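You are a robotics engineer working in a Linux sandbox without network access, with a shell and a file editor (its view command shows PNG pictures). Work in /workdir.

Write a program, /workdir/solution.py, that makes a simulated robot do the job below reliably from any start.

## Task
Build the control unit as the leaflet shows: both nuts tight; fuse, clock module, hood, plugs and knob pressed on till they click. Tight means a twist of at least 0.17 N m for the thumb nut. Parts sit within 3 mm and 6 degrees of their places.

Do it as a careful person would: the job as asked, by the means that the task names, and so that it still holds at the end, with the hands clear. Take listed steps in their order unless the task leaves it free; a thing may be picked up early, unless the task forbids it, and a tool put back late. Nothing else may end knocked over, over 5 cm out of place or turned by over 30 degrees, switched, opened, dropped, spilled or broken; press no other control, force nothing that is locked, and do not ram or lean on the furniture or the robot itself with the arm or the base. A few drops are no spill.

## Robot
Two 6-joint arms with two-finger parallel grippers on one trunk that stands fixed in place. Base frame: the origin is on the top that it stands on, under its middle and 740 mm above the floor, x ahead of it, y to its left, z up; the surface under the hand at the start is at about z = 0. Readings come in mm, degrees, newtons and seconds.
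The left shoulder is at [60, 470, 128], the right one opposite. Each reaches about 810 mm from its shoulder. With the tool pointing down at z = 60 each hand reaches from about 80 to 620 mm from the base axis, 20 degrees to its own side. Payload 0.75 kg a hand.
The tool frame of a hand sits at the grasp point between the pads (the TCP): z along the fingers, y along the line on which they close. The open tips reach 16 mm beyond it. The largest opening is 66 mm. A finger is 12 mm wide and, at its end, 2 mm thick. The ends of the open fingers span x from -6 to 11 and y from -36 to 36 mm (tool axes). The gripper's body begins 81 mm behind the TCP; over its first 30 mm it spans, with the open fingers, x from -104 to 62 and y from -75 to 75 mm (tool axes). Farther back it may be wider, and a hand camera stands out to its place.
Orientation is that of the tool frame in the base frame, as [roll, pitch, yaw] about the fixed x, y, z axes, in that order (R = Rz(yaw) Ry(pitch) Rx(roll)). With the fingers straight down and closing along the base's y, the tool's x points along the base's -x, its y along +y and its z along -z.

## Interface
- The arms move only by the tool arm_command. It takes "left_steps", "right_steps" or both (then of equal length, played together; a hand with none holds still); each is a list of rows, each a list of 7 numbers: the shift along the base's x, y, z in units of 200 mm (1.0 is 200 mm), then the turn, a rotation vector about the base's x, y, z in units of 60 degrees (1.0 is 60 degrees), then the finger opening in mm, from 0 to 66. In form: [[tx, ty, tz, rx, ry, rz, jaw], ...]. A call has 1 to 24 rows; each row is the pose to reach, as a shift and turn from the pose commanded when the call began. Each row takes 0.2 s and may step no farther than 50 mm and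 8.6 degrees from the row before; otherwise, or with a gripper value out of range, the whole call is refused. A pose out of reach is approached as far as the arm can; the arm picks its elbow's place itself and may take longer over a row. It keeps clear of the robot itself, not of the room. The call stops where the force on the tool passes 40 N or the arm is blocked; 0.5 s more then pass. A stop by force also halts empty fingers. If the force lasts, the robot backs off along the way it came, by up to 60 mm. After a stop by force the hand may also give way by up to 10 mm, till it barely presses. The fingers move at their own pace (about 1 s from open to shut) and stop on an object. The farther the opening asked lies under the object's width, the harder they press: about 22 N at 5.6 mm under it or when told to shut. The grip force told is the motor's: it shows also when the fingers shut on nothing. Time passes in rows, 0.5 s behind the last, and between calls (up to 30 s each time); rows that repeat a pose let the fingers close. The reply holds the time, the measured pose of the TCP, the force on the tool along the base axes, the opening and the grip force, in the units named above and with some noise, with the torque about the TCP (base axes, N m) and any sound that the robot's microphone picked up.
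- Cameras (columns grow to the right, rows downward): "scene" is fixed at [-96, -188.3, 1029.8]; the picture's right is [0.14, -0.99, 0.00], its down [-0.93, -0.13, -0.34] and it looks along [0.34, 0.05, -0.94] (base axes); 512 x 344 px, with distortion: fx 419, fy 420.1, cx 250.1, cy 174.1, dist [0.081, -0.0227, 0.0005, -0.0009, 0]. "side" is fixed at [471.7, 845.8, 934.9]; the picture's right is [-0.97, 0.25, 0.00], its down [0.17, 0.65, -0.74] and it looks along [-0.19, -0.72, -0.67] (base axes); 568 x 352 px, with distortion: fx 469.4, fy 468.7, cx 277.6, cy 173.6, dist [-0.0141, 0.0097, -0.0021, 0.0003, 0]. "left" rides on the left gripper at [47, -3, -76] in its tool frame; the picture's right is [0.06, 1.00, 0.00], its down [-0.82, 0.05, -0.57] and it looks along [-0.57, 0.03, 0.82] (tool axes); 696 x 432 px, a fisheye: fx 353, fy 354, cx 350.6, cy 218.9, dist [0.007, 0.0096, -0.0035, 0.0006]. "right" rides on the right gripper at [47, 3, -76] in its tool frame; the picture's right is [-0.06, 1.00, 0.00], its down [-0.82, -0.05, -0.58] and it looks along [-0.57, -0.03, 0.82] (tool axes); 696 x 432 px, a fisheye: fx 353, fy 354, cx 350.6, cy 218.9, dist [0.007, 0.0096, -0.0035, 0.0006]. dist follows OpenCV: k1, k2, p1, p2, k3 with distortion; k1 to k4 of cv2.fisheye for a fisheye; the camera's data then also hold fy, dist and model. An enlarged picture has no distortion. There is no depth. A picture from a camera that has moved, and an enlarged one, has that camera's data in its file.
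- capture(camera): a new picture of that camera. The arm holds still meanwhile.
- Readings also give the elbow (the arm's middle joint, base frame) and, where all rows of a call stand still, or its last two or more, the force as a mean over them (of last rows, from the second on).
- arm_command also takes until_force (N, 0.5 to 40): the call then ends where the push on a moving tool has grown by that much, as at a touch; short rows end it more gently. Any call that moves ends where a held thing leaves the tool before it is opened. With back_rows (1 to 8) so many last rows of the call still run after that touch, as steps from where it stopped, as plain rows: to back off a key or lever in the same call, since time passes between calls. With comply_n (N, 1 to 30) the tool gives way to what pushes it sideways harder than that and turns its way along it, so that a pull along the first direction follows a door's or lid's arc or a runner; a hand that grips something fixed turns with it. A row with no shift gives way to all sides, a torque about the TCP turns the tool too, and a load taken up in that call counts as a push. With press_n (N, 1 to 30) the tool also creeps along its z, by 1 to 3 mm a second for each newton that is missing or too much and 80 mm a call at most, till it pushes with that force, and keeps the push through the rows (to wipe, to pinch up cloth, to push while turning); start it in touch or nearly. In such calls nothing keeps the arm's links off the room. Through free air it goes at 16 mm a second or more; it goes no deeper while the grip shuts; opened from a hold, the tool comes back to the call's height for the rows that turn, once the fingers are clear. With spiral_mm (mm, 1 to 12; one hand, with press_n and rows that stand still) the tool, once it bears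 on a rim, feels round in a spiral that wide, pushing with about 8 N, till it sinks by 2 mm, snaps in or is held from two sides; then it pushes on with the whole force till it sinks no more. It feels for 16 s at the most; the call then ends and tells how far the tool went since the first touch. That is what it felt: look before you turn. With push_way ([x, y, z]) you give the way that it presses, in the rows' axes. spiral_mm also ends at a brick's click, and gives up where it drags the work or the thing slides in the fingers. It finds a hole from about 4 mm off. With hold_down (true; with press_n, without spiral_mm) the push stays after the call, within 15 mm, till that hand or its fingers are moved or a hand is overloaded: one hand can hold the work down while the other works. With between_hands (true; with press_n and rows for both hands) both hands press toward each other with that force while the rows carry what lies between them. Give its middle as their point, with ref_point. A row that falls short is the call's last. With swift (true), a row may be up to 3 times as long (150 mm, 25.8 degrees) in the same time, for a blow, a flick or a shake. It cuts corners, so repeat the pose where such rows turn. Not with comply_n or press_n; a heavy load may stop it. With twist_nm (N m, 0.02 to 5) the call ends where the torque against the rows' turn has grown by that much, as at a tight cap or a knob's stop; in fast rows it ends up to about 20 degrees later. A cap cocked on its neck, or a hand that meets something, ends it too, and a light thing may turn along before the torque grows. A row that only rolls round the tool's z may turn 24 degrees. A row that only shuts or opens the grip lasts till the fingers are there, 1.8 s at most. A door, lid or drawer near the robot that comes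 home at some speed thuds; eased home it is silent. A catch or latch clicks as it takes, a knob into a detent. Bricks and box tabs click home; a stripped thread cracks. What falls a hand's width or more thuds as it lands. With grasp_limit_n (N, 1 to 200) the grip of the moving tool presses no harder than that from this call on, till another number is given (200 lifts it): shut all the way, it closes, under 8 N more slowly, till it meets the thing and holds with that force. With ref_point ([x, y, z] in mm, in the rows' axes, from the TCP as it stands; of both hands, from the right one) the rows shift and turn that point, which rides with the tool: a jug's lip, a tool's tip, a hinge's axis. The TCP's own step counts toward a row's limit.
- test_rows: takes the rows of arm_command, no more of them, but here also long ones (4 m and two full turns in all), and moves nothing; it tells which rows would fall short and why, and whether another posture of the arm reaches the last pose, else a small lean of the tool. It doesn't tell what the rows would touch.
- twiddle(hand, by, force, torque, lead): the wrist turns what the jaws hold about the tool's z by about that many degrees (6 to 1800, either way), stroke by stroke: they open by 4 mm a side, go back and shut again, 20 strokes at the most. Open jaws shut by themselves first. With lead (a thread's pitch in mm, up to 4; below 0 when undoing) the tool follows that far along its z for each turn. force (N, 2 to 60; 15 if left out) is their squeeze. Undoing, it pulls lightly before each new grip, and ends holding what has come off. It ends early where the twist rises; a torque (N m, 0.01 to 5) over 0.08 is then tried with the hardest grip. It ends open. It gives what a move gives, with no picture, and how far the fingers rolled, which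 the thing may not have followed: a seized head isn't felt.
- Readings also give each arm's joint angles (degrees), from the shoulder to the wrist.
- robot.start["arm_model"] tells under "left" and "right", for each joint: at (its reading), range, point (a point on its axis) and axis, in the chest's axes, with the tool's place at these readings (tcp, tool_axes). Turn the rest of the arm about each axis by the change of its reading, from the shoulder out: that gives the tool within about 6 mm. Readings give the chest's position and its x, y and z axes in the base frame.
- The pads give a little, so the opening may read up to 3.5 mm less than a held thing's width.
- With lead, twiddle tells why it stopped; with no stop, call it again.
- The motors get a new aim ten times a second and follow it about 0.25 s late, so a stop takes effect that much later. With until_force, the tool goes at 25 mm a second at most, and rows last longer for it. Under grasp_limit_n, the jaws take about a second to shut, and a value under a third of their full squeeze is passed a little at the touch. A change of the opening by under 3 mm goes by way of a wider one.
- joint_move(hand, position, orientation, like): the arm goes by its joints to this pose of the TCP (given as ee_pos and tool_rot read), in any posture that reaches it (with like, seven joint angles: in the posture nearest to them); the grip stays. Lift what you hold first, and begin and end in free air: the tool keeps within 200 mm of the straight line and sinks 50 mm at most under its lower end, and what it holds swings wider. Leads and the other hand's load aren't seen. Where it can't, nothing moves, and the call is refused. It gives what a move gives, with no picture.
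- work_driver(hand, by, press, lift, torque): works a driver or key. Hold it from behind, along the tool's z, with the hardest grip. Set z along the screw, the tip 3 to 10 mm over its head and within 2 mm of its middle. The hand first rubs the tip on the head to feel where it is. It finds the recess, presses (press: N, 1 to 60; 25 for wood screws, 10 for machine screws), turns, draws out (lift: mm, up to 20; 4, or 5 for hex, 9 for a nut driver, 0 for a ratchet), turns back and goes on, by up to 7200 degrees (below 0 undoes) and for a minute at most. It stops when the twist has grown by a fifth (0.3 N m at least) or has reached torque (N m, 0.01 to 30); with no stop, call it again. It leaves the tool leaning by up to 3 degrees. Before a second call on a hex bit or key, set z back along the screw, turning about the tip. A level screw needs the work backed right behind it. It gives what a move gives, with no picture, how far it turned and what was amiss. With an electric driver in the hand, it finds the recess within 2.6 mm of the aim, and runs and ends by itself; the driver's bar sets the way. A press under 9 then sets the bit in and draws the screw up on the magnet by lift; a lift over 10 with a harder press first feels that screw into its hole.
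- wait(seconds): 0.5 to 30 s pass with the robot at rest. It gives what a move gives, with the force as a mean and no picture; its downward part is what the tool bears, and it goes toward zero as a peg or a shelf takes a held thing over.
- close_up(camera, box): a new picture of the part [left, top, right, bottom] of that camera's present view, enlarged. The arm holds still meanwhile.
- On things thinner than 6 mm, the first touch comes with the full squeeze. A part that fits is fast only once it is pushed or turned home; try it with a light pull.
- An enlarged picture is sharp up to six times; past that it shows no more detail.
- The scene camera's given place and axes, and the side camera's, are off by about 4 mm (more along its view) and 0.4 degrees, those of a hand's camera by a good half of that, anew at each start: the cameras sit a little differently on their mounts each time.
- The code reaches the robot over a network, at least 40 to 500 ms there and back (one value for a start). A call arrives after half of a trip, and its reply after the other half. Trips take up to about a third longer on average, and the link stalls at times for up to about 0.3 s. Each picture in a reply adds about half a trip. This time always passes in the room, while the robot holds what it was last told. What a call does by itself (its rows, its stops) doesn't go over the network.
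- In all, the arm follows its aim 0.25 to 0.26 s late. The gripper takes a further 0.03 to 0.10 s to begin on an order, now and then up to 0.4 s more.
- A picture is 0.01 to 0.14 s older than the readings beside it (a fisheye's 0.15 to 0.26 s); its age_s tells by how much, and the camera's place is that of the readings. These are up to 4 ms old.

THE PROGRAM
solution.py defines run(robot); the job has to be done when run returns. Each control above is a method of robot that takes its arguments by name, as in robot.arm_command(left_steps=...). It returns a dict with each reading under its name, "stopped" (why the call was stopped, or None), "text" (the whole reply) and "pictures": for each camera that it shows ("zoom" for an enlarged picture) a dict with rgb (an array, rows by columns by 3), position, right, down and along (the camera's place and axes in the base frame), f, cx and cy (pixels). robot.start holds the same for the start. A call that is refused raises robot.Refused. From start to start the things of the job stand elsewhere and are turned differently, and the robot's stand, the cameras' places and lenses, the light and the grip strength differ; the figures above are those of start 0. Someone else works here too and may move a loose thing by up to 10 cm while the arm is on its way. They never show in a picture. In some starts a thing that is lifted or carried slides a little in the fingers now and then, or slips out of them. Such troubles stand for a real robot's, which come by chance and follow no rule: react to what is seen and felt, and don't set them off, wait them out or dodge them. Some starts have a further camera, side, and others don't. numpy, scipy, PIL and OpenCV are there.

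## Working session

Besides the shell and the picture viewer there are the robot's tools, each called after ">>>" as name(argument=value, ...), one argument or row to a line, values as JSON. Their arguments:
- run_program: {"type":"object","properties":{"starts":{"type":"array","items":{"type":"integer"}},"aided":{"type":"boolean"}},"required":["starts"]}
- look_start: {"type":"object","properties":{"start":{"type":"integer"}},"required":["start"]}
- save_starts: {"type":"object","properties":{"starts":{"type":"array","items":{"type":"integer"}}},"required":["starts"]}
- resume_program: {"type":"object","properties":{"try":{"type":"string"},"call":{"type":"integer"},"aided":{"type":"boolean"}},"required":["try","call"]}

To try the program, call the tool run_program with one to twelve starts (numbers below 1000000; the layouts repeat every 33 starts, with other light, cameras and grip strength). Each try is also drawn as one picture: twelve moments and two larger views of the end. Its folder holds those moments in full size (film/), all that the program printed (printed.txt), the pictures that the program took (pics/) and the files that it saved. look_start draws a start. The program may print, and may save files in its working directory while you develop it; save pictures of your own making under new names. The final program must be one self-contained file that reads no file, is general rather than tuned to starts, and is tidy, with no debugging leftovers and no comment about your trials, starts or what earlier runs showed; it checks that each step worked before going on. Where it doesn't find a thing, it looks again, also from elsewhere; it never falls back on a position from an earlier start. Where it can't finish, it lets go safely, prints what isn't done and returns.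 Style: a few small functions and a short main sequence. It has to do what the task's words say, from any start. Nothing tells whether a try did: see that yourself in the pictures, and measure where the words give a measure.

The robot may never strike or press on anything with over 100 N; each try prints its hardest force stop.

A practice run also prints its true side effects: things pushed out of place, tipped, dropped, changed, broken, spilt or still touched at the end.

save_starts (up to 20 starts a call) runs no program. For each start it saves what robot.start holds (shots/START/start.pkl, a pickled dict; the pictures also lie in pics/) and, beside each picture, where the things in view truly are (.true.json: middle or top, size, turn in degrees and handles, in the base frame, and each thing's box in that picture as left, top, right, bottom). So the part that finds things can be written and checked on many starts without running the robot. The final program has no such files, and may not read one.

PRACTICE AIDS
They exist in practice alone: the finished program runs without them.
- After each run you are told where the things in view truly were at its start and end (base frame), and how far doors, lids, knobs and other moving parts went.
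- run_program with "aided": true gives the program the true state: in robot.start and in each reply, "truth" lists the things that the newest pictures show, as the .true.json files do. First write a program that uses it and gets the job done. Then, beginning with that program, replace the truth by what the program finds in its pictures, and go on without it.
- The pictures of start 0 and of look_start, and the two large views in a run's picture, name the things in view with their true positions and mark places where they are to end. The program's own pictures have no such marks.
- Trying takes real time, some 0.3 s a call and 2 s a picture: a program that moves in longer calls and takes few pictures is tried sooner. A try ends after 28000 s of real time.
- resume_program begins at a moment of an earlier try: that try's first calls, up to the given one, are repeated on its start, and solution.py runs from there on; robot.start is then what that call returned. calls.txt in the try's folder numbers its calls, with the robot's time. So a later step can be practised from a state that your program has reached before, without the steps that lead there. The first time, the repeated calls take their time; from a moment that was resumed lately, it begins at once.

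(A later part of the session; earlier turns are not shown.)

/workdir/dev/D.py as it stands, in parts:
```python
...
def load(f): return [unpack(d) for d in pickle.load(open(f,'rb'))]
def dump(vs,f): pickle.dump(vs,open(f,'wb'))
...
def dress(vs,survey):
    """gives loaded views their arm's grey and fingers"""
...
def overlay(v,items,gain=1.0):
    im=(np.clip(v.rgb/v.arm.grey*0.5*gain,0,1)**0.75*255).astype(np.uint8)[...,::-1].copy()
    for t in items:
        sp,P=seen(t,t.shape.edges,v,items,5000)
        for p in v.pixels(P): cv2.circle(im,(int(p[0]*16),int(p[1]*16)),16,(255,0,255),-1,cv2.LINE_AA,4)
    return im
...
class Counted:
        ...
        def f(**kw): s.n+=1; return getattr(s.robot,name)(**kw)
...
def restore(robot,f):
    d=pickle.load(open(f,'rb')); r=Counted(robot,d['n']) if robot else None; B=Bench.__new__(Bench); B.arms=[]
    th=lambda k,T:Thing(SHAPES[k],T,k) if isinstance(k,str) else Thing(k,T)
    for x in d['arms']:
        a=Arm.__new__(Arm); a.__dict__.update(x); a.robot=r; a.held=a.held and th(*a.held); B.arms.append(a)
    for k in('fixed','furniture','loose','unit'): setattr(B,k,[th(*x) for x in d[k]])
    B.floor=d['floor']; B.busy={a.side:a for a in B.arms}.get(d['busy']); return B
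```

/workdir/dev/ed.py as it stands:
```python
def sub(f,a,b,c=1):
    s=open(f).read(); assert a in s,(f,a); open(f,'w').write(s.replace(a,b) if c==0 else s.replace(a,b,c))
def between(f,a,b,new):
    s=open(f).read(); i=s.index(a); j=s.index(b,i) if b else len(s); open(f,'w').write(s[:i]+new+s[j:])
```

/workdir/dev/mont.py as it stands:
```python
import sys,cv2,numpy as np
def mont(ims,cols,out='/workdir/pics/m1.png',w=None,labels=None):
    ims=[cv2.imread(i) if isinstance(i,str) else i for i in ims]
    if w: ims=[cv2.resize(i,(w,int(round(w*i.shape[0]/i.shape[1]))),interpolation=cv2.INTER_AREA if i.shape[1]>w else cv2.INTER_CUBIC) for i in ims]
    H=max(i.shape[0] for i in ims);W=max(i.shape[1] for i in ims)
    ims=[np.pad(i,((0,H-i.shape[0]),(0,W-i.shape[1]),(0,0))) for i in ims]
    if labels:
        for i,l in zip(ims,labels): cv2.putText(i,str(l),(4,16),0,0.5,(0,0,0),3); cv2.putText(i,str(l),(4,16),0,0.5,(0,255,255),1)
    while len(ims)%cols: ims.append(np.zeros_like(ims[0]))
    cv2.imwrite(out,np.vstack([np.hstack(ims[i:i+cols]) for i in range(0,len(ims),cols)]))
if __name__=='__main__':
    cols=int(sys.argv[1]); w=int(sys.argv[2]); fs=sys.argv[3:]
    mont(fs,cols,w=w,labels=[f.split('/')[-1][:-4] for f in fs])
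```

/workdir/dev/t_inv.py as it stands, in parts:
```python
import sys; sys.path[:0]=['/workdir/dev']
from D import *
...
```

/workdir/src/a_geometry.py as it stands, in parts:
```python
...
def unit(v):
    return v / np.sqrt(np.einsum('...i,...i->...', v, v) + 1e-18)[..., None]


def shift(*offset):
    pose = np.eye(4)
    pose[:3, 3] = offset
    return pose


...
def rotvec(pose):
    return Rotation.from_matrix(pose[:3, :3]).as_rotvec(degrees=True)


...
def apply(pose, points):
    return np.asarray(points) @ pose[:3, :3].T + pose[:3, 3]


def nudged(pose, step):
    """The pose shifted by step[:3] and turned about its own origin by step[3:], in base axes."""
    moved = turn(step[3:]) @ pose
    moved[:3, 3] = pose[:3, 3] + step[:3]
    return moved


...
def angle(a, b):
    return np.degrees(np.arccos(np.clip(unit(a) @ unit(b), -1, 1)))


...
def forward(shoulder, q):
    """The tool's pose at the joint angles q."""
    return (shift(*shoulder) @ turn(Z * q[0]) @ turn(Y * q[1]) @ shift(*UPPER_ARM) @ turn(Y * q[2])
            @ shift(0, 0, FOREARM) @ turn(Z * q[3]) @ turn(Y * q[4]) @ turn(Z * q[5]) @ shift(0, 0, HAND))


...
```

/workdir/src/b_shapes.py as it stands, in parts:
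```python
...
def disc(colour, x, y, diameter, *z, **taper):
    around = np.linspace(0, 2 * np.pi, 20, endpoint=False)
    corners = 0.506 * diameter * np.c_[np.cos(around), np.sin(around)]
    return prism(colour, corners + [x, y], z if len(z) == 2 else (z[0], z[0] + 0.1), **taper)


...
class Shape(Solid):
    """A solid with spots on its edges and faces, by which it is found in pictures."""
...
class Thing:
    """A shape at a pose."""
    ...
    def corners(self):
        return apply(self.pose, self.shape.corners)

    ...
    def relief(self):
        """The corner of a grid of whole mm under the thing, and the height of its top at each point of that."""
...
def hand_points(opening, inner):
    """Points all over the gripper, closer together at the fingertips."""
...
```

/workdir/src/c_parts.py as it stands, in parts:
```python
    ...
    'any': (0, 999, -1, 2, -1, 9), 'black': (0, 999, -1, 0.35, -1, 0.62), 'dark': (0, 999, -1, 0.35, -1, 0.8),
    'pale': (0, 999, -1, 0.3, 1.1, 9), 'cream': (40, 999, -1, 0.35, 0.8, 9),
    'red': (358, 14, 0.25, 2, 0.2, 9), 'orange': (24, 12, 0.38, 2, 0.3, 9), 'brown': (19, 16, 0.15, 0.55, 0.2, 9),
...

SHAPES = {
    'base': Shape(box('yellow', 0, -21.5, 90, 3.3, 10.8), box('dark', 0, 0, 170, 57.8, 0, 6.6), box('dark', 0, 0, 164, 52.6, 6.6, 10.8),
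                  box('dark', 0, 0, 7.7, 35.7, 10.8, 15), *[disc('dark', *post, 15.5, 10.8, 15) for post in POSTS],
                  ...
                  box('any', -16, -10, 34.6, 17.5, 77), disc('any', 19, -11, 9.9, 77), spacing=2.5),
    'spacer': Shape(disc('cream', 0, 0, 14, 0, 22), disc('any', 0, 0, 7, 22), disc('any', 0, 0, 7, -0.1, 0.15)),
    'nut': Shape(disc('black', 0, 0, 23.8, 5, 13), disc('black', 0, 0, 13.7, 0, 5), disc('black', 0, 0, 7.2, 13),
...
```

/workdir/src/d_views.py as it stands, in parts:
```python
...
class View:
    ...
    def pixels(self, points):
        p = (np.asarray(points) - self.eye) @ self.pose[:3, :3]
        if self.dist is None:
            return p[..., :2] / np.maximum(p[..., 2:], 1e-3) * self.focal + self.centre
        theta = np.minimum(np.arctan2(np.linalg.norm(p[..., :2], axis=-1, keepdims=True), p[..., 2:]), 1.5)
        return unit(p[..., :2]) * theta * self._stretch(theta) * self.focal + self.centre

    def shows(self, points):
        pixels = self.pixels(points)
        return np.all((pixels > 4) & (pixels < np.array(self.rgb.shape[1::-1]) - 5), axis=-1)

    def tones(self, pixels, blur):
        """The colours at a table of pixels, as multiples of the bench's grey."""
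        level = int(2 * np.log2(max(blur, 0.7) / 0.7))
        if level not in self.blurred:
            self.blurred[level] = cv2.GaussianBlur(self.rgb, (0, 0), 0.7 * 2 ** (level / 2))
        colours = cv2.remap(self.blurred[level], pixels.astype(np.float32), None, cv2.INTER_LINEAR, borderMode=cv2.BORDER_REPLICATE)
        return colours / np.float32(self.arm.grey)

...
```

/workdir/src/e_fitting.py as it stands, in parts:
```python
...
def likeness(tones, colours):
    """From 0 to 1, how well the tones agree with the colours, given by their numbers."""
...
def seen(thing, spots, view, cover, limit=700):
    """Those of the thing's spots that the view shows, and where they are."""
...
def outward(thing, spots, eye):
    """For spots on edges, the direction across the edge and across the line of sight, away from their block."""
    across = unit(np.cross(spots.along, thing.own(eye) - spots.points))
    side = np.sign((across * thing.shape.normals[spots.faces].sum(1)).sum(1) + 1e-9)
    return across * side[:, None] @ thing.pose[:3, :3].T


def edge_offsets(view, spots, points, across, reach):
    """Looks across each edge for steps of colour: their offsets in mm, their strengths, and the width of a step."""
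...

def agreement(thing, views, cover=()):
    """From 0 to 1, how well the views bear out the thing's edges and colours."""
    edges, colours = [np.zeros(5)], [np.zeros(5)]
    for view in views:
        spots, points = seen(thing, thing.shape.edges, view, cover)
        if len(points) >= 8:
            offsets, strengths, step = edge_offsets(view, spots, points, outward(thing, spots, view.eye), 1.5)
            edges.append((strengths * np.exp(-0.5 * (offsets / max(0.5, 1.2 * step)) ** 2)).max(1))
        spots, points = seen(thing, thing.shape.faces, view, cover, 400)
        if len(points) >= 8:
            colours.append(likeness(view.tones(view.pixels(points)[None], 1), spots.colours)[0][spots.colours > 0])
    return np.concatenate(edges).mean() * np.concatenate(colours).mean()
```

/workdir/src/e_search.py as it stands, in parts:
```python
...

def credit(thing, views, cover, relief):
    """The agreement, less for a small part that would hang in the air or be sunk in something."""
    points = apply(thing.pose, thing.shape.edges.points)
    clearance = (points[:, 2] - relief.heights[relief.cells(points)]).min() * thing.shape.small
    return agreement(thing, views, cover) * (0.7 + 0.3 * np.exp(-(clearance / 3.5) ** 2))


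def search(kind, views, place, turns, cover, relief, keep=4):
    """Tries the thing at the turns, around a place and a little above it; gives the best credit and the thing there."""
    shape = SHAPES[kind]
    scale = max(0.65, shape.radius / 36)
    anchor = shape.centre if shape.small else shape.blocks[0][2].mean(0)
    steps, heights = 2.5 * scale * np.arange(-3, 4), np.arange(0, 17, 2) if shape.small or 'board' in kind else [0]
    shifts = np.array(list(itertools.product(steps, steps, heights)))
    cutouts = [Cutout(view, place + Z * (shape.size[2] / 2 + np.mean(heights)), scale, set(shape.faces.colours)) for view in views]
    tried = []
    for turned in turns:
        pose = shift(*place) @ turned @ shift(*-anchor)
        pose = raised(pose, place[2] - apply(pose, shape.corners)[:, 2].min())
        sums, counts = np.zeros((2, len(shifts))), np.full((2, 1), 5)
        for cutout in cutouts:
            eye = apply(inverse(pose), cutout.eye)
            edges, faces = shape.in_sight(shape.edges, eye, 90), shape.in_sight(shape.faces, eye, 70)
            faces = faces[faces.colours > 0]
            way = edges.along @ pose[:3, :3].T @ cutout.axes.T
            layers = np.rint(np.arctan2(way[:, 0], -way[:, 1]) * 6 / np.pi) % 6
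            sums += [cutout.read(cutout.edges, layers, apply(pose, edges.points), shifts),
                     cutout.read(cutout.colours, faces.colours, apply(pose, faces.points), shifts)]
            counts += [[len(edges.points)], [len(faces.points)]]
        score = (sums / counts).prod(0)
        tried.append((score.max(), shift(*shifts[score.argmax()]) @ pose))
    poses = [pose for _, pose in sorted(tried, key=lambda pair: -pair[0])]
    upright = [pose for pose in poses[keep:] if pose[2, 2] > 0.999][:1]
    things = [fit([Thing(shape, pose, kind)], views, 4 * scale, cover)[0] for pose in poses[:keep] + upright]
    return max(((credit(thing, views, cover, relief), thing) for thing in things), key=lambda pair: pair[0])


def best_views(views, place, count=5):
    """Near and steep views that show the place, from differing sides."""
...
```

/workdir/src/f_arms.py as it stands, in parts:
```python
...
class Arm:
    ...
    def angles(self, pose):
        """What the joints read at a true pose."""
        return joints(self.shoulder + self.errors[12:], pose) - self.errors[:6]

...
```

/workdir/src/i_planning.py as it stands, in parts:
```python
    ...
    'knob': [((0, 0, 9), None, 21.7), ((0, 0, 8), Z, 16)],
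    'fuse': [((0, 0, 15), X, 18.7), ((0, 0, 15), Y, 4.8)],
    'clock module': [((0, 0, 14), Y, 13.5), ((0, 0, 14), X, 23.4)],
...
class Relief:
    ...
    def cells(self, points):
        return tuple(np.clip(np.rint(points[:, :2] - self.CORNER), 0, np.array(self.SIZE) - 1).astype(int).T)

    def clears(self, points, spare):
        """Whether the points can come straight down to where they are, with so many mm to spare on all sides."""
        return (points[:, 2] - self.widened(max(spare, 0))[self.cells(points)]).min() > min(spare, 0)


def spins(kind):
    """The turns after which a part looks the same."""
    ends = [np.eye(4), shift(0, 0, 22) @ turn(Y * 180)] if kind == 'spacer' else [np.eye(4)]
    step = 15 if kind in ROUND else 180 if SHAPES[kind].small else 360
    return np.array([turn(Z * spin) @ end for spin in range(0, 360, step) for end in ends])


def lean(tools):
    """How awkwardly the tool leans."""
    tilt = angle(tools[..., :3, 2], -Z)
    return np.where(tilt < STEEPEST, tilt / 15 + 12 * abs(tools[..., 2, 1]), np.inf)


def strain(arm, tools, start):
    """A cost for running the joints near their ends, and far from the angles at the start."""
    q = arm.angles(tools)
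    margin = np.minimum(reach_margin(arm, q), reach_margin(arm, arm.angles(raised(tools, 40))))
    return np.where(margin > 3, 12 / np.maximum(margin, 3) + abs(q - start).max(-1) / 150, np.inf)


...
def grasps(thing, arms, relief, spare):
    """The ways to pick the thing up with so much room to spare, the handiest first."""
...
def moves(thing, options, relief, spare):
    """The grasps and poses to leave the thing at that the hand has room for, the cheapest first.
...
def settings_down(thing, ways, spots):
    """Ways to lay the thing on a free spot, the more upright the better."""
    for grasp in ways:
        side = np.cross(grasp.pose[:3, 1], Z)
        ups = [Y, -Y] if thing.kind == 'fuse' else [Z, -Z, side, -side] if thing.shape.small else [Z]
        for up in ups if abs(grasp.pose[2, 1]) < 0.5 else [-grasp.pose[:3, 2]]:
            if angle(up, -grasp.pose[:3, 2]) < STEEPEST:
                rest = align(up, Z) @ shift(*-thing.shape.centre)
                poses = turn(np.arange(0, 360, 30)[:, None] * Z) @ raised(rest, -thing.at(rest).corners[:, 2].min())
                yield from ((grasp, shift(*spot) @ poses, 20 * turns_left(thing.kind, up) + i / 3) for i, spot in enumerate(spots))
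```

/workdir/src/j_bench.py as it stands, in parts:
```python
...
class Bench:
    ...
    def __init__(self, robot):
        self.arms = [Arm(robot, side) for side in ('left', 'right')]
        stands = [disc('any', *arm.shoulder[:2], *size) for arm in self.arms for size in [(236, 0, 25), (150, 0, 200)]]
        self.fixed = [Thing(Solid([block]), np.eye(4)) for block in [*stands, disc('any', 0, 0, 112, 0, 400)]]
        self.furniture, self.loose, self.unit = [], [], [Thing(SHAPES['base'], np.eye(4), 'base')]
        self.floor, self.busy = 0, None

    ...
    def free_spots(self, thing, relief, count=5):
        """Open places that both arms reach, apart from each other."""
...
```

>>> run_program(
  starts=[0,1,3],
)

```text
start 0: the program ran to its end; ended at 44 s after 464 calls; force stops 0; side effects: none; picture: runs/020_start0/film.png
truly, at the start (base frame, mm): control unit base middle [224.0, -34.0, 36.0], turned 3.0 degrees; supply board middle [337.0, -263.0, 22.0], turned -90.0 degrees; logic board middle [169.0, -340.0, 8.0], turned -81.0 degrees; display board middle [193.0, -207.0, 25.0], turned -19.0 degrees; spacer middle [237.0, 242.0, 11.0], turned 113.0 degrees; spacer middle [323.0, 112.0, 25.0], turned 119.0 degrees; spacer middle [345.0, -30.0, 11.0], turned 7.0 degrees; spacer middle [192.0, 136.0, 11.0], turned 160.0 degrees; thumb nut middle [429.0, 74.0, 21.0], turned 60.0 degrees; thumb nut middle [387.0, -128.0, 7.0], turned 1.0 degrees; blade fuse middle [346.0, -143.0, 3.0], turned 115.0 degrees; clock module middle [91.0, 56.0, 9.0], turned -56.0 degrees; terminal plug middle [436.0, -121.0, 13.0], turned -95.0 degrees; terminal plug middle [352.0, 224.0, 13.0], turned 160.0 degrees; control knob middle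 [210.0, -126.0, 8.0], turned -96.0 degrees; control unit hood middle [359.0, -429.0, 38.0], turned 33.0 degrees
truly, at the end (base frame, mm): control unit base middle [224.0, -34.0, 36.0], turned 3.0 degrees; supply board middle [337.0, -263.0, 22.0], turned -90.0 degrees; logic board middle [169.0, -340.0, 8.0], turned -81.0 degrees; display board middle [193.0, -207.0, 25.0], turned -19.0 degrees; spacer middle [237.0, 242.0, 11.0], turned 113.0 degrees; spacer middle [323.0, 112.0, 25.0], turned 119.0 degrees; spacer middle [345.0, -30.0, 11.0], turned 7.0 degrees; spacer middle [192.0, 136.0, 11.0], turned 160.0 degrees; thumb nut middle [429.0, 74.0, 21.0], turned 60.0 degrees; thumb nut middle [387.0, -128.0, 7.0], turned 1.0 degrees; blade fuse middle [346.0, -143.0, 3.0], turned 115.0 degrees; clock module middle [91.0, 56.0, 9.0], turned -56.0 degrees; terminal plug middle [436.0, -121.0, 13.0], turned -95.0 degrees; terminal plug middle [352.0, 224.0, 13.0], turned 160.0 degrees; control knob middle [210.0, -126.0, 8.0], turned -96.0 degrees; control unit hood middle [359.0, -429.0, 38.0], turned 33.0 degrees

start 1: the program ran to its end; ended at 56 s after 437 calls; force stops 0; side effects: none; picture: runs/020_start1/film.png
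truly, at the start (base frame, mm): control unit base middle [113.0, -42.0, 36.0], turned 98.0 degrees; supply board middle [158.0, -283.0, 9.0], turned -105.0 degrees; logic board middle [420.0, -290.0, 21.0], turned 72.0 degrees; display board middle [247.0, -293.0, 29.0], turned -94.0 degrees; spacer middle [353.0, -139.0, 11.0], turned 176.0 degrees; spacer middle [318.0, -195.0, 11.0], turned -123.0 degrees; spacer middle [418.0, 179.0, 11.0], turned 150.0 degrees; spacer middle [307.0, -212.0, 7.0], turned 174.0 degrees; thumb nut middle [234.0, -102.0, 7.0], turned -156.0 degrees; thumb nut middle [219.0, 91.0, 21.0], turned 101.0 degrees; blade fuse middle [318.0, 172.0, 3.0], turned -27.0 degrees; clock module middle [544.0, 195.0, 9.0], turned 65.0 degrees; terminal plug middle [119.0, 105.0, 13.0], turned -74.0 degrees; terminal plug middle [350.0, -94.0, 13.0], turned 16.0 degrees; control knob middle [457.0, -103.0, 8.0], turned 71.0 degrees; control unit hood middle [309.0, -532.0, 38.0], turned 114.0 degrees
truly, at the end (base frame, mm): control unit base middle [113.0, -42.0, 36.0], turned 98.0 degrees; supply board middle [158.0, -283.0, 9.0], turned -105.0 degrees; logic board middle [420.0, -290.0, 21.0], turned 72.0 degrees; display board middle [247.0, -293.0, 29.0], turned -94.0 degrees; spacer middle [353.0, -139.0, 11.0], turned 176.0 degrees; spacer middle [318.0, -195.0, 11.0], turned -123.0 degrees; spacer middle [418.0, 179.0, 11.0], turned 150.0 degrees; spacer middle [307.0, -212.0, 7.0], turned 174.0 degrees; thumb nut middle [234.0, -102.0, 7.0], turned -156.0 degrees; thumb nut middle [219.0, 91.0, 21.0], turned 101.0 degrees; blade fuse middle [318.0, 172.0, 3.0], turned -27.0 degrees; clock module middle [544.0, 195.0, 9.0], turned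 65.0 degrees; terminal plug middle [119.0, 105.0, 13.0], turned -74.0 degrees; terminal plug middle [350.0, -94.0, 13.0], turned 16.0 degrees; control knob middle [457.0, -103.0, 8.0], turned 71.0 degrees; control unit hood middle [309.0, -532.0, 38.0], turned 114.0 degrees

start 3: the program ran to its end; ended at 168 s after 104 calls; force stops 0; side effects: none; picture: runs/020_start3/film.png
truly, at the start (base frame, mm): control unit base middle [260.0, -43.0, 36.0], turned -88.0 degrees; supply board middle [171.0, -299.0, 18.0], turned -174.0 degrees; logic board middle [377.0, -63.0, 8.0], turned -71.0 degrees; display board middle [97.0, -160.0, 16.0], turned -95.0 degrees; spacer middle [153.0, 102.0, 11.0], turned 30.0 degrees; spacer middle [273.0, 73.0, 25.0], turned 95.0 degrees; spacer middle [460.0, 250.0, 11.0], turned -97.0 degrees; spacer middle [292.0, -158.0, 11.0], turned -126.0 degrees; thumb nut middle [502.0, 216.0, 7.0], turned -116.0 degrees; thumb nut middle [158.0, -11.0, 7.0], turned -10.0 degrees; blade fuse middle [466.0, 23.0, 3.0], turned -106.0 degrees; clock module middle [409.0, 89.0, 17.0], turned -90.0 degrees; terminal plug middle [487.0, 165.0, 13.0], turned -171.0 degrees; terminal plug middle [333.0, 40.0, 13.0], turned -180.0 degrees; control knob middle [182.0, 192.0, 8.0], turned 138.0 degrees; control unit hood middle [266.0, -463.0, 38.0], turned 137.0 degrees
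truly, at the end (base frame, mm): control unit base middle [260.0, -43.0, 36.0], turned -88.0 degrees; supply board middle [171.0, -299.0, 18.0], turned -174.0 degrees; logic board middle [377.0, -63.0, 8.0], turned -71.0 degrees; display board middle [97.0, -160.0, 16.0], turned -95.0 degrees; spacer middle [153.0, 102.0, 11.0], turned 30.0 degrees; spacer middle [273.0, 73.0, 25.0], turned 95.0 degrees; spacer middle [460.0, 250.0, 11.0], turned -97.0 degrees; spacer middle [292.0, -158.0, 11.0], turned -126.0 degrees; thumb nut middle [502.0, 216.0, 7.0], turned -116.0 degrees; thumb nut middle [158.0, -11.0, 7.0], turned -10.0 degrees; blade fuse middle [466.0, 23.0, 3.0], turned -106.0 degrees; clock module middle [409.0, 89.0, 17.0], turned -90.0 degrees; terminal plug middle [487.0, 165.0, 13.0], turned -171.0 degrees; terminal plug middle [333.0, 40.0, 13.0], turned -180.0 degrees; control knob middle [182.0, 192.0, 8.0], turned 138.0 degrees; control unit hood middle [266.0, -463.0, 38.0], turned 137.0 degrees
```

```bash
cd /workdir && cat > /tmp/a.py <<'E'
import sys,re; sys.path.insert(0,'/workdir/dev')
from D import *
from collections import Counter
S=[]
for n in (0,1):
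    o=pickle.load(open(f'runs/020_start{n}/body.pkl','rb'))
    print(Counter(re.sub(r'-?\d+\.?\d*','#',x[-1])[:110] for x in o).most_common(5))
    for x in o:
        m=re.search(r"row 5 \(row 5: the arm would meet the robot's body; short by ([\d.]+) mm and ([\d.]+)",x[-1])
        if m and 'short: row 5' in x[-1]:
            side,pole,far,near=x[:4]; T=nudged(near,gap(near,far)*float(m[1])/290); S.append((n,side,pole,T,float(m[1])))
dump(S,'data/body.pkl')
for pole in (1,0):
    d=[]
    for n,side,p,T,s in S:
        if p!=pole: continue
        c=np.array([0,0]) if pole else np.array([60,470 if side=='left' else -470])
        P=apply(T,hand_points(30,30)); r=np.linalg.norm(P[:,:2]-c,axis=1); d.append((r.min(),P[r.argmin(),2],T[2,3],np.linalg.norm(T[:2,3]-c),*hand_points(30,30)[r.argmin()]))
    d=np.array(d); print(pole,len(d),np.percentile(d[:,0],[0,5,25,50,75,95,100]),np.percentile(d[:,3],[0,5,25,50,75,95,100])); print(d[np.argsort(-d[:,0])[:6]].round())
o=pickle.load(open('runs/020_start3/stiff.pkl','rb'))
def jac(sh,q): return np.array([gap(forward(sh,q),forward(sh,q+1e-3*e))/1e-3*np.r_[[180/np.pi/1000]*3,[1]*3] for e in np.eye(6)]).T
for side in('left','right'):
    A=np.array([(a1-q1)-(a0-q0) for s,sh,a0,a1,q0,q1,w0,w1 in o if s==side]); Tq=np.array([jac(sh,q1).T@w1-jac(sh,q0).T@w0 for s,sh,a0,a1,q0,q1,w0,w1 in o if s==side])
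    print(side,'Nm/deg',((A*Tq).sum(0)/(A*A).sum(0)).round(3),'corr',np.array([np.corrcoef(A[:,j],Tq[:,j])[0,1] for j in range(6)]),'rms tq',Tq.std(0))
E
python3 /tmp/a.py
```

```text
[("left hand would fall short: row # (row #: the arm would meet the robot's body; short by # mm and # degrees; no", 210), ("right hand would fall short: row # (row #: the arm would meet the robot's body; short by # mm and # degrees; n", 194), ('left hand would fall short: row #, # (row #: joint # at its end (# is at the shoulder); short by # mm and # de', 18), ('right hand would fall short: row #, # (row #: joint # at its end (# is at the shoulder); short by # mm and # d', 15), ('every row is in reach', 10)]
[("right hand would fall short: row # (row #: the arm would meet the robot's body; short by # mm and # degrees; n", 216), ("left hand would fall short: row # (row #: the arm would meet the robot's body; short by # mm and # degrees; no", 178), ('left hand would fall short: row #, # (row #: joint # at its end (# is at the shoulder); short by # mm and # de', 11), ("right hand would fall short: row #, # (row #: the arm would meet the robot's body; short by # mm and # degrees", 9), ('right hand would fall short: row #, # (row #: joint # at its end (# is at the shoulder); short by # mm and # d', 8)]
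1 283 [ 0.1   0.93  5.03 17.5  27.8  43.34 62.55] [ 43.   53.   76.   93.  107.5 131.9 192. ]
[[  63.   21.   26.   86.    8.   17.   16.]
 [  60.  172.   36.   86. -100.  -27.  -93.]
 [  59.   98.   27.   96.  -25.  -79.  -69.]
 [  58.   28.   36.   76.    8.  -17.   16.]
 [  56.   15.   21.   79.    8.  -17.   16.]
 [  52.   97.   25.   99.  -25.  -79.  -69.]]
0 517 [  0.25  12.28  59.94  91.33  99.62 111.89 133.01] [ 43.  79. 142. 163. 176. 186. 255.]
[[ 133.   32.   24.  157.   12.   23.    1.]
 [ 130.  151.   14.  154. -100.   27.  -93.]
 [ 126.  101.   28.  157.   25.  -79.  -69.]
 [ 126.   33.   40.  149.    8.  -17.   16.]
 [ 125.   59.   67.  146.    8.   17.   16.]
 [ 122.   35.   39.  146.    8.   17.   16.]]
left Nm/deg [-0.82 -0.9   0.67  0.03 -0.96 -0.18] corr [-0.43 -0.71  0.3   0.07 -0.41 -0.71] rms tq [0.46 1.02 1.15 0.15 1.36 0.08]
right Nm/deg [-0.23 -0.37 -1.12 -0.18 -2.14 -0.2 ] corr [-0.09 -0.24 -0.26 -0.19 -0.47 -0.84] rms tq [0.53 0.68 1.43 0.21 1.09 0.1 ]
```

```bash
cd /workdir && cat > /tmp/a.py <<'E'
import sys,re; sys.path.insert(0,'/workdir/dev')
from D import *
S=pickle.load(open('data/body.pkl','rb')); H=hand_points(30,30)
d=[]
for n,side,p,T,s in S:
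    if p: continue
    c=np.array([60,470 if side=='left' else -470]); P=apply(T,H); r=np.linalg.norm(P[:,:2]-c,axis=1)
    d.append([r[P[:,2]<h].min() if (P[:,2]<h).any() else 999 for h in (30,45,60,999)]+[T[2,3],np.linalg.norm(T[:2,3]-c),*H[r.argmin()],angle(T[:3,2],-Z)])
d=np.array(d)
for R1,k in ((135,1),(135,2)):
  for R2 in (100,105,110,115,120): print(R1,k,R2,((d[:,k]>R1)&(d[:,3]>R2)).sum())
m=(d[:,1]>135)&(d[:,3]>110); print(d[m].round().astype(int))
B=restore(None,'/workdir/runs/018_start1/ck_1.pkl')
t=[t for t in B.loose if t.kind=='fuse'][0]; goal=B.unit[0].pose@shift(8,3,17.4); rel=B.relief(t)
for spare in (2,0,-3):
    G=grasps(t,B.arms,rel,spare); print(spare,len(G),[(g.arm.side[0],int(angle(-g.pose[:3,2],Z))) for g in G][:20])
    print(B.free_spots(t,rel))
    for gr,pose in itertools.islice(moves(t,settings_down(t,G[:60],B.free_spots(t,rel)),rel,3),3):
        G2=grasps(t.at(pose),B.arms,rel,2); print('  ',pose[:3,3],len(G2))
        for g in G2:
            tools=goal@spins('fuse')@g.pose
            if lean(tools).min()<99: print('     ',g.arm.side,angle(tools[:,:3,2],-Z),strain(g.arm,tools,g.arm.wanted),g.arm.angles(tools).round(),[rel.clears(apply(x,hand_points(g.width+6,g.width)),0) for x in tools])
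        break
    break
E
python3 /tmp/a.py
```

```text
135 1 100 84
135 1 105 38
135 1 110 16
135 1 115 1
135 1 120 1
135 2 100 48
135 2 105 16
135 2 110 7
135 2 115 0
135 2 120 0
[[ 149  141  134  114   22  176   25  -79 -104    0]
 [ 152  146  139  113   24  180   25   79 -104    0]
 [ 144  138  133  112   29  168   25  -79  -69    5]
 [ 152  149  113  113   18  206    2  -79 -104   47]
 [ 999  999  125  125   67  146    8   17   16   33]
 [ 166  149  112  112   28  204  -16  -79  -82   47]
 [ 999  144  137  113   61  160  -25  -79  -69   34]
 [ 153  149  114  112   13  194   16   79  -91   32]
 [ 149  141  135  112   26  172   66   15 -100    0]
 [ 153  150  118  111   16  191   25   79  -69   39]
 [ 150  143  137  113   35  171   66   15 -100    0]
 [ 187  163  153  113   36  216   25   79 -104   47]
 [ 150  143  136  111   21  180   25   79 -104    0]
 [ 145  139  130  113   19  172   66  -15 -100    0]
 [ 152  146  141  111   32  176   25  -79  -69   13]
 [ 172  155  117  113   24  219   25   79 -104   47]]
2 0 []
[array([200.  , -40.  ,   0.38]), array([270.  , -40.  ,   0.38]), array([320.  , -40.  ,   0.38]), array([170.  ,   0.  ,   0.38]), array([170.  ,  50.  ,   0.38])]
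```

```bash
cd /workdir && sed -i 's/\[(236, 0, 25), (150, 0, 200)\]/[(252, 0, 45), (226, 0, 200)]/' src/j_bench.py && cat > /tmp/a.py <<'E'
import sys,re; sys.path.insert(0,'/workdir/dev')
from D import *
B=restore(None,'/workdir/runs/018_start1/ck_1.pkl')
t=[t for t in B.loose if t.kind=='fuse'][0]; goal=B.unit[0].pose@shift(8,3,17.4); rel=B.relief(t)
print(t.pose.round(2), t.corners[:,2].min(), [(f.kind,f.pose[:3,3].round(),rotvec(f.pose).round()) for f in B.furniture])
for spare in (2,0,-3):
    G=grasps(t,B.arms,rel,spare); print(spare,len(G),[(g.arm.side[0],int(angle(-g.pose[:3,2],Z))) for g in G][:20])
sv=load('data/survey1.pkl'); dress(sv,sv)
from mont import mont
ims=[]
for v in best_views(sv,t.centre,3):
    im=overlay(v,[t]+B.furniture); c=v.pixels(t.centre).astype(int); im=np.pad(im,((70,70),(70,70),(0,0)))[c[1]:c[1]+140,c[0]:c[0]+140]; ims.append(im)
mont(ims,3,w=400)
E
python3 /tmp/a.py
```

```text
[[  0.9   -0.01  -0.44 324.15]
 [ -0.44  -0.03  -0.9  180.21]
 [ -0.01   1.    -0.03   2.82]
 [  0.     0.     0.     1.  ]] -0.1723161373571238 [('tray', array([323.,  87.,   0.]), array([ 0.,  0., -0.])), ('foam', array([327., 234.,   0.]), array([ 0.,  0., -0.])), ('rack', array([ 323., -300.,   -1.]), array([  1.,   0., 175.]))]
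2 0 []
0 0 []
-3 0 []
```

View /workdir/pics/m1.png

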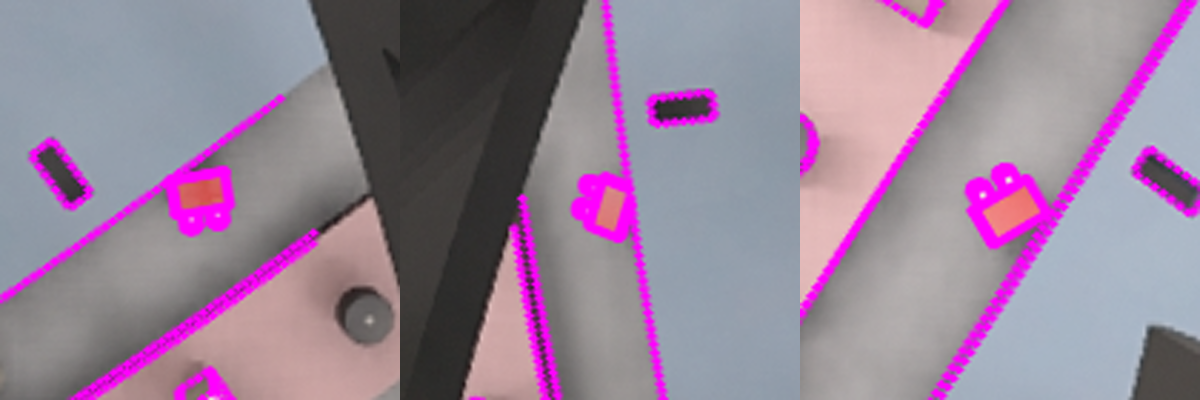

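```bash
cd /workdir/runs/018_start0 && python3 ../../dev/mont.py 4 330 p022*.jpg p023*.jpg p024*.jpg p025*.jpg p026*.jpg p029*.jpg p034*.jpg p035*.jpg
```

```text
(no output)
```

View /workdir/pics/m1.png

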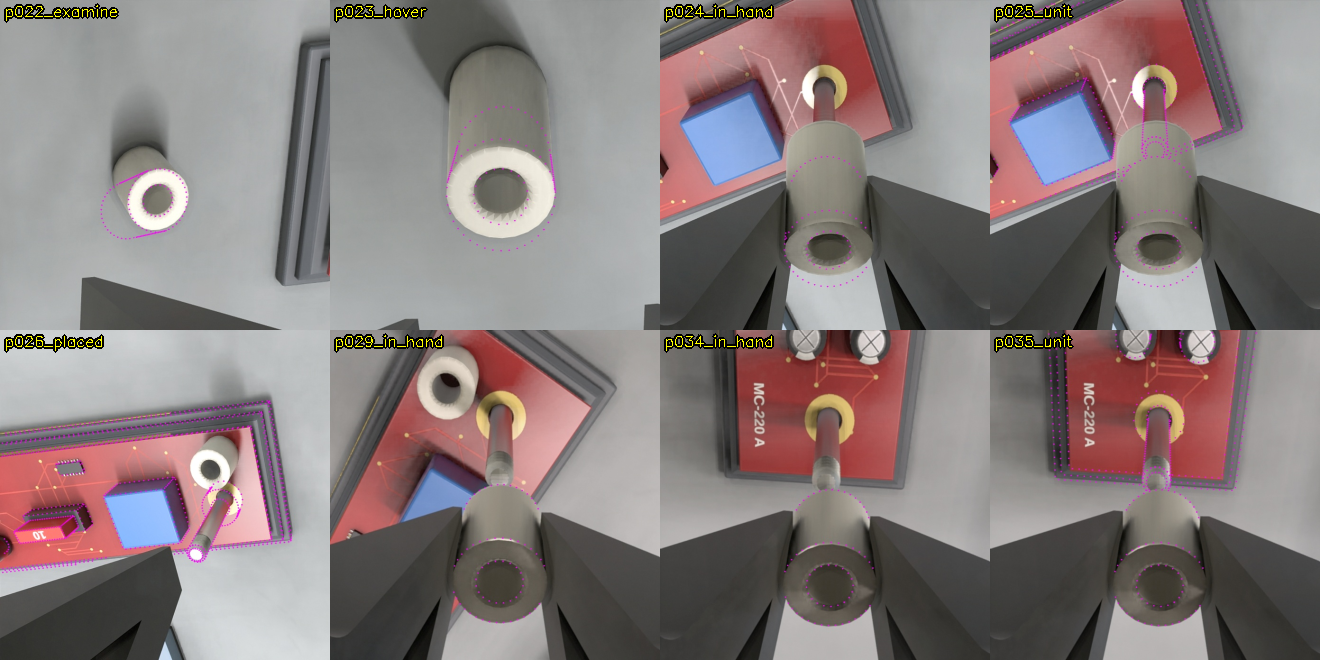

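```bash
cd /workdir && python3 - <<'E'
import sys; sys.path.insert(0,'dev')
from ed import *
# colours, shapes
sub('src/c_parts.py',"""'pale': (0, 999, -1, 0.3, 1.1, 9), 'cream': (40, 999, -1, 0.35, 0.8, 9),""","""'pale': (0, 999, -1, 0.3, 1.1, 9), 'cream': (0, 999, -1, 0.35, 0.8, 9), 'ivory': (0, 999, -1, 0.35, 0.55, 9),""")
sub('src/c_parts.py',"""    'spacer': Shape(disc('cream', 0, 0, 14, 0, 22), disc('any', 0, 0, 7, 22), disc('any', 0, 0, 7, -0.1, 0.15)),""",
"""    'terminals': Shape(*HEADER_RIMS, disc('any', 19, -11, 6, 21.5, 32)),  # what the hood leaves to be seen of the display board
    'spacer': Shape(disc('ivory', 0, 0, 14, 0, 22), disc('any', 0, 0, 7, 22), disc('any', 0, 0, 7, -0.1, 0.15)),""")
sub('src/c_parts.py',"""SHAPES = {
""","""HEADER_RIMS = [box('green', -15, 14, 26, 13, 19.8), box('green', -15, 14, 21.8, 8.6, 19.9),
               box('orange', 19, 14, 21, 13, 19.8), box('orange', 19, 14, 16.6, 8.6, 19.9)]
SHAPES = {
""")
between('src/e_fitting.py','def agreement(',None,'''def outline(thing, views, cover=()):
    """From 0 to 1, how well the views bear out the thing's edges."""
    edges = [np.zeros(5)]
    for view in views:
        spots, points = seen(thing, thing.shape.edges, view, cover)
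        if len(points) >= 8:
            offsets, strengths, step = edge_offsets(view, spots, points, outward(thing, spots, view.eye), 1.5)
            edges.append((strengths * np.exp(-0.5 * (offsets / max(0.5, 1.2 * step)) ** 2)).max(1))
    return np.concatenate(edges).mean()


def agreement(thing, views, cover=()):
    """From 0 to 1, how well the views bear out the thing's edges and colours."""
    colours = [np.zeros(5)]
    for view in views:
        spots, points = seen(thing, thing.shape.faces, view, cover, 400)
        if len(points) >= 8:
            colours.append(likeness(view.tones(view.pixels(points)[None], 1), spots.colours)[0][spots.colours > 0])
    return outline(thing, views, cover) * np.concatenate(colours).mean()
''')
between('src/e_search.py','def credit(','def search(','''def credit(thing, views, cover, relief):
    """The agreement, less for a small part that would stand askew, hang in the air or be sunk in something."""
    if not thing.shape.small:
        return agreement(thing, views, cover)
    points = apply(thing.pose, thing.shape.edges.points)
    clearance = (points[:, 2] - relief.heights[relief.cells(points)]).min()
    askew = 12 < angle(thing.pose[:3, 2], Z) % 90 < 78
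    return agreement(thing, views, cover) * (0.7 + 0.3 * np.exp(-(clearance / 3.5) ** 2)) * (0.85 if askew else 1)


''')
sub('src/i_planning.py',"""((0, 0, 15), Y, 4.8)],""","""((0, 0, 15), Y, 4.8), ((0, 0, 1.5), X, 14.3), ((4.6, 0, 9.7), Z, 18.6), ((-4.6, 0, 9.7), Z, 18.6)],""")
sub('src/i_planning.py',"""        for up in ups if abs(grasp.pose[2, 1]) < 0.5 else [-grasp.pose[:3, 2]]:""","""        for up in ups if abs(grasp.pose[2, 1]) < 0.5 or thing.kind == 'fuse' else [-grasp.pose[:3, 2]]:""")
E
cat dev/t_inv.py; cat dev/t_plan.py
```

```text
import sys; sys.path[:0]=['/workdir/dev']
from D import *
import S
def cloud(s,sv):
    f=f'/workdir/data/cloud{s}.pkl'
    if os.path.exists(f): return pickle.load(open(f,'rb'))
    found=[features(v,v.mask) for v in sv]; P=[]
    for i,j in itertools.combinations(range(len(sv)),2):
        a,b=matches(found[i],found[j])
        if len(a)<8: continue
        a=a@sv[i].pose[:3,:3].T; b=b@sv[j].pose[:3,:3].T; n=np.cross(a,b); t=sv[j].eye-sv[i].eye
        depth=(np.cross(t,b)*n).sum(1)/(n*n).sum(1); ok=(abs(unit(n)@t)<0.7)&(np.linalg.norm(n,axis=1)>0.15)&(depth>0)
        P.append((sv[i].eye+depth[:,None]*a)[ok])
    P=np.vstack(P); dump(P,f); return P
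WANT=['tray','foam','hood','supply board','logic board','display board','base','rack','fuse','green plug','orange plug','clock module','knob','nut','nut',*['spacer']*4]
for s in map(int,sys.argv[1:]):
    sv=load(f'/workdir/data/survey{s}.pkl'); dress(sv,sv); W=true_things(s); P=cloud(s,sv); t0=time.time()
    B=Bench(FakeRobot(s)); L=list(leaflets(P)); take_stock.found=[]; K=L+take_stock(sv,WANT,B.furniture+L,0); txt=[]
    for t in K:
        if t.kind in('','leaflet'): continue
        m=[w for w in W if w.kind==t.kind]; sc=t.dbg[0]
        if not m: txt.append('%s?%.2f'%(t.kind[:4],sc)); continue
        w=min(m,key=lambda w:np.linalg.norm(w.centre-t.centre)); d=np.linalg.norm(w.centre-t.centre); a=angle(w.pose[:3,2],t.pose[:3,2])
        if t.kind=='spacer': a=min(a,180-a)
        if t.kind not in ROUND: b=angle(w.pose[:3,0],t.pose[:3,0]); a=max(a,b if t.shape.radius>30 else min(b,180-b))
        txt.append('%s%.2f'%(t.kind[:4],sc)+('' if d<3 and a<12 else '[OFF %.0fmm %.0fdeg]'%(d,a)))
    miss=[k for k in set(WANT) if [t.kind for t in K].count(k)<WANT.count(k)]
    rej=max([(round(q,2),t.kind) for q,t in take_stock.found if not t.dbg[1] and all(np.linalg.norm(t.centre-w.centre)>12 for w in W)]+[(0,'')])
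    print(s,'%.0fs'%(time.time()-t0),' '.join(txt),'MISSING'*bool(miss),miss or '','rej',rej,flush=True)
    dump([(t.kind,t.pose) for t in K if t.kind],f'/workdir/data/found{s}.pkl')
import sys; sys.path[:0]=['/workdir/dev']
from D import *
STEPS_=[('supply board',(0,0,15)),('fuse',(8,3,17.4)),('spacer',(-62,3,16.6)),('spacer',(62,3,16.6)),('logic board',(0,0,38.6)),('clock module',(4,3,41.4)),('spacer',(-62,3,40.2)),('spacer',(62,3,40.2)),('display board',(0,0,62.2)),('nut',(-62,3,63.8)),('nut',(62,3,63.8)),('hood',(0,0,6.6)),('green plug',(-15,14,72)),('orange plug',(19,14,72)),('knob',(19,-11,84))]
for s in map(int,sys.argv[1:]):
    B=quick_bench(FakeRobot(s),s); out=[]; t0=time.time()
    for kind,p in STEPS_:
        goal=B.unit[0].pose@shift(*p); c=[t for t in B.loose if t.kind==kind]; txt=kind[:3]+':'
        if not c: B.unit.append(Thing(SHAPES[kind],goal,kind)); continue
        t=c[0]
        for i in range(4):
            try: g,pose,final=B.plan(t,goal)
            except Trouble as e: txt+='FAIL'; break
            txt+='%s%d/%d%s'%(g.arm.side[0],angle(-(t.pose@g.pose)[:3,2],Z),angle(-(pose@g.pose)[:3,2],Z),'' if final else '>'); B.loose.remove(t); t=t.at(pose); B.loose.append(t)
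            if final: break
        B.loose.remove(t); B.unit.append(t.at(goal)); out.append(txt)
    print(s,'%.0fs'%(time.time()-t0),' '.join(out),flush=True)
```

```bash
cd /workdir && ls shots/1/pics shots/3/pics| head -30; python3 - <<'E'
import sys; sys.path.insert(0,'/workdir/dev')
from D import *
from mont import mont
ims=[]
for s in (1,):
    sv=load(f'data/survey{s}.pkl'); dress(sv,sv)
    P=Thing(Shape(disc('any',0,0,100,0,128),disc('any',0,0,100,128,256),spacing=6),np.eye(4))
    c=[v for v in sv if v.shows(np.array([[0,0,20.]]))[0]]
    c.sort(key=lambda v:-v.shows(np.array([[0,0,z] for z in range(0,300,20)],float)).sum())
    ims+=[overlay(v,[P]) for v in c[:2]]
ims+=['start0/pics/000_side.png','shots/1/pics/000_scene.png']
mont(ims,2,w=640)
E
```

```text
shots/1/pics:
000_left.json
000_left.png
000_left.true.json
000_right.json
000_right.png
000_right.true.json
000_scene.json
000_scene.png
000_scene.true.json
000_side.json
000_side.png
000_side.true.json

shots/3/pics:
000_left.json
000_left.png
000_left.true.json
000_right.json
000_right.png
000_right.true.json
000_scene.json
000_scene.png
000_scene.true.json
000_side.json
000_side.png
000_side.true.json
```

View /workdir/pics/m1.png

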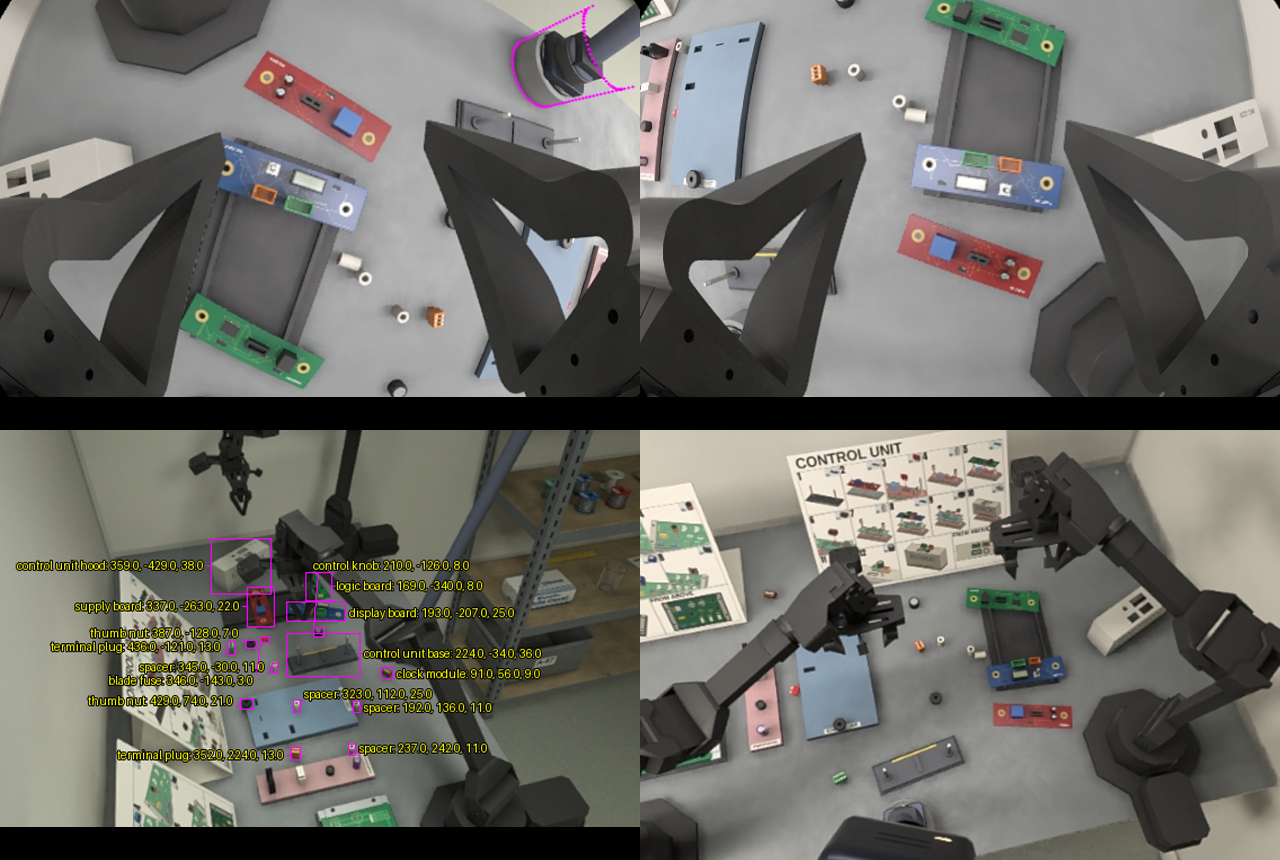

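```bash
cd /workdir && python3 - <<'E'
import sys; sys.path.insert(0,'/workdir/dev')
from D import *
from mont import mont
S=pickle.load(open('data/body.pkl','rb')); H=hand_points(30,30); d=[]
for n,side,p,T,s in S:
    if not p: continue
    P=apply(T,H); r=np.linalg.norm(P[:,:2],axis=1)
    d.append([r[P[:,2]<h].min() if (P[:,2]<h).any() else 999 for h in (45,120,999)]+[T[2,3]])
d=np.array(d)
for a,b,c in ((64,45,30),(64,45,35),(70,45,30),(70,50,30),(64,40,25)): print(a,b,c,((d[:,0]>a)&(d[:,1]>b)&(d[:,2]>c)).sum())
print(d[(d[:,0]>64)&(d[:,1]>45)&(d[:,2]>30)].round())
ims=[]
P=Thing(Shape(disc('any',0,0,100,0,40),disc('any',0,0,84,40,120),disc('any',0,0,50,120,400),spacing=8),np.eye(4))
for s in (0,3,7,9):
    sv=load(f'data/survey{s}.pkl'); dress(sv,sv)
    sv.sort(key=lambda v:-v.shows(np.array([[0,0,z] for z in range(0,400,20)],float)).sum())
    for v in sv[:2]:
        im=overlay(v,[P]); c=v.pixels(np.array([0,0,90.])).astype(int); ims.append(np.pad(im,((110,110),(110,110),(0,0)))[c[1]:c[1]+220,c[0]:c[0]+220])
mont(ims,4,w=300)
E
```

```text
64 45 30 7
64 45 35 6
70 45 30 2
70 50 30 1
64 40 25 14
[[999.  59.  30.  75.]
 [ 64.  51.  51.  12.]
 [ 69.  59.  59.  27.]
 [ 66.  66.  60.  36.]
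 [999.  47.  39.  96.]
 [ 66.  48.  48.  14.]
 [ 69.  52.  52.  25.]]
```

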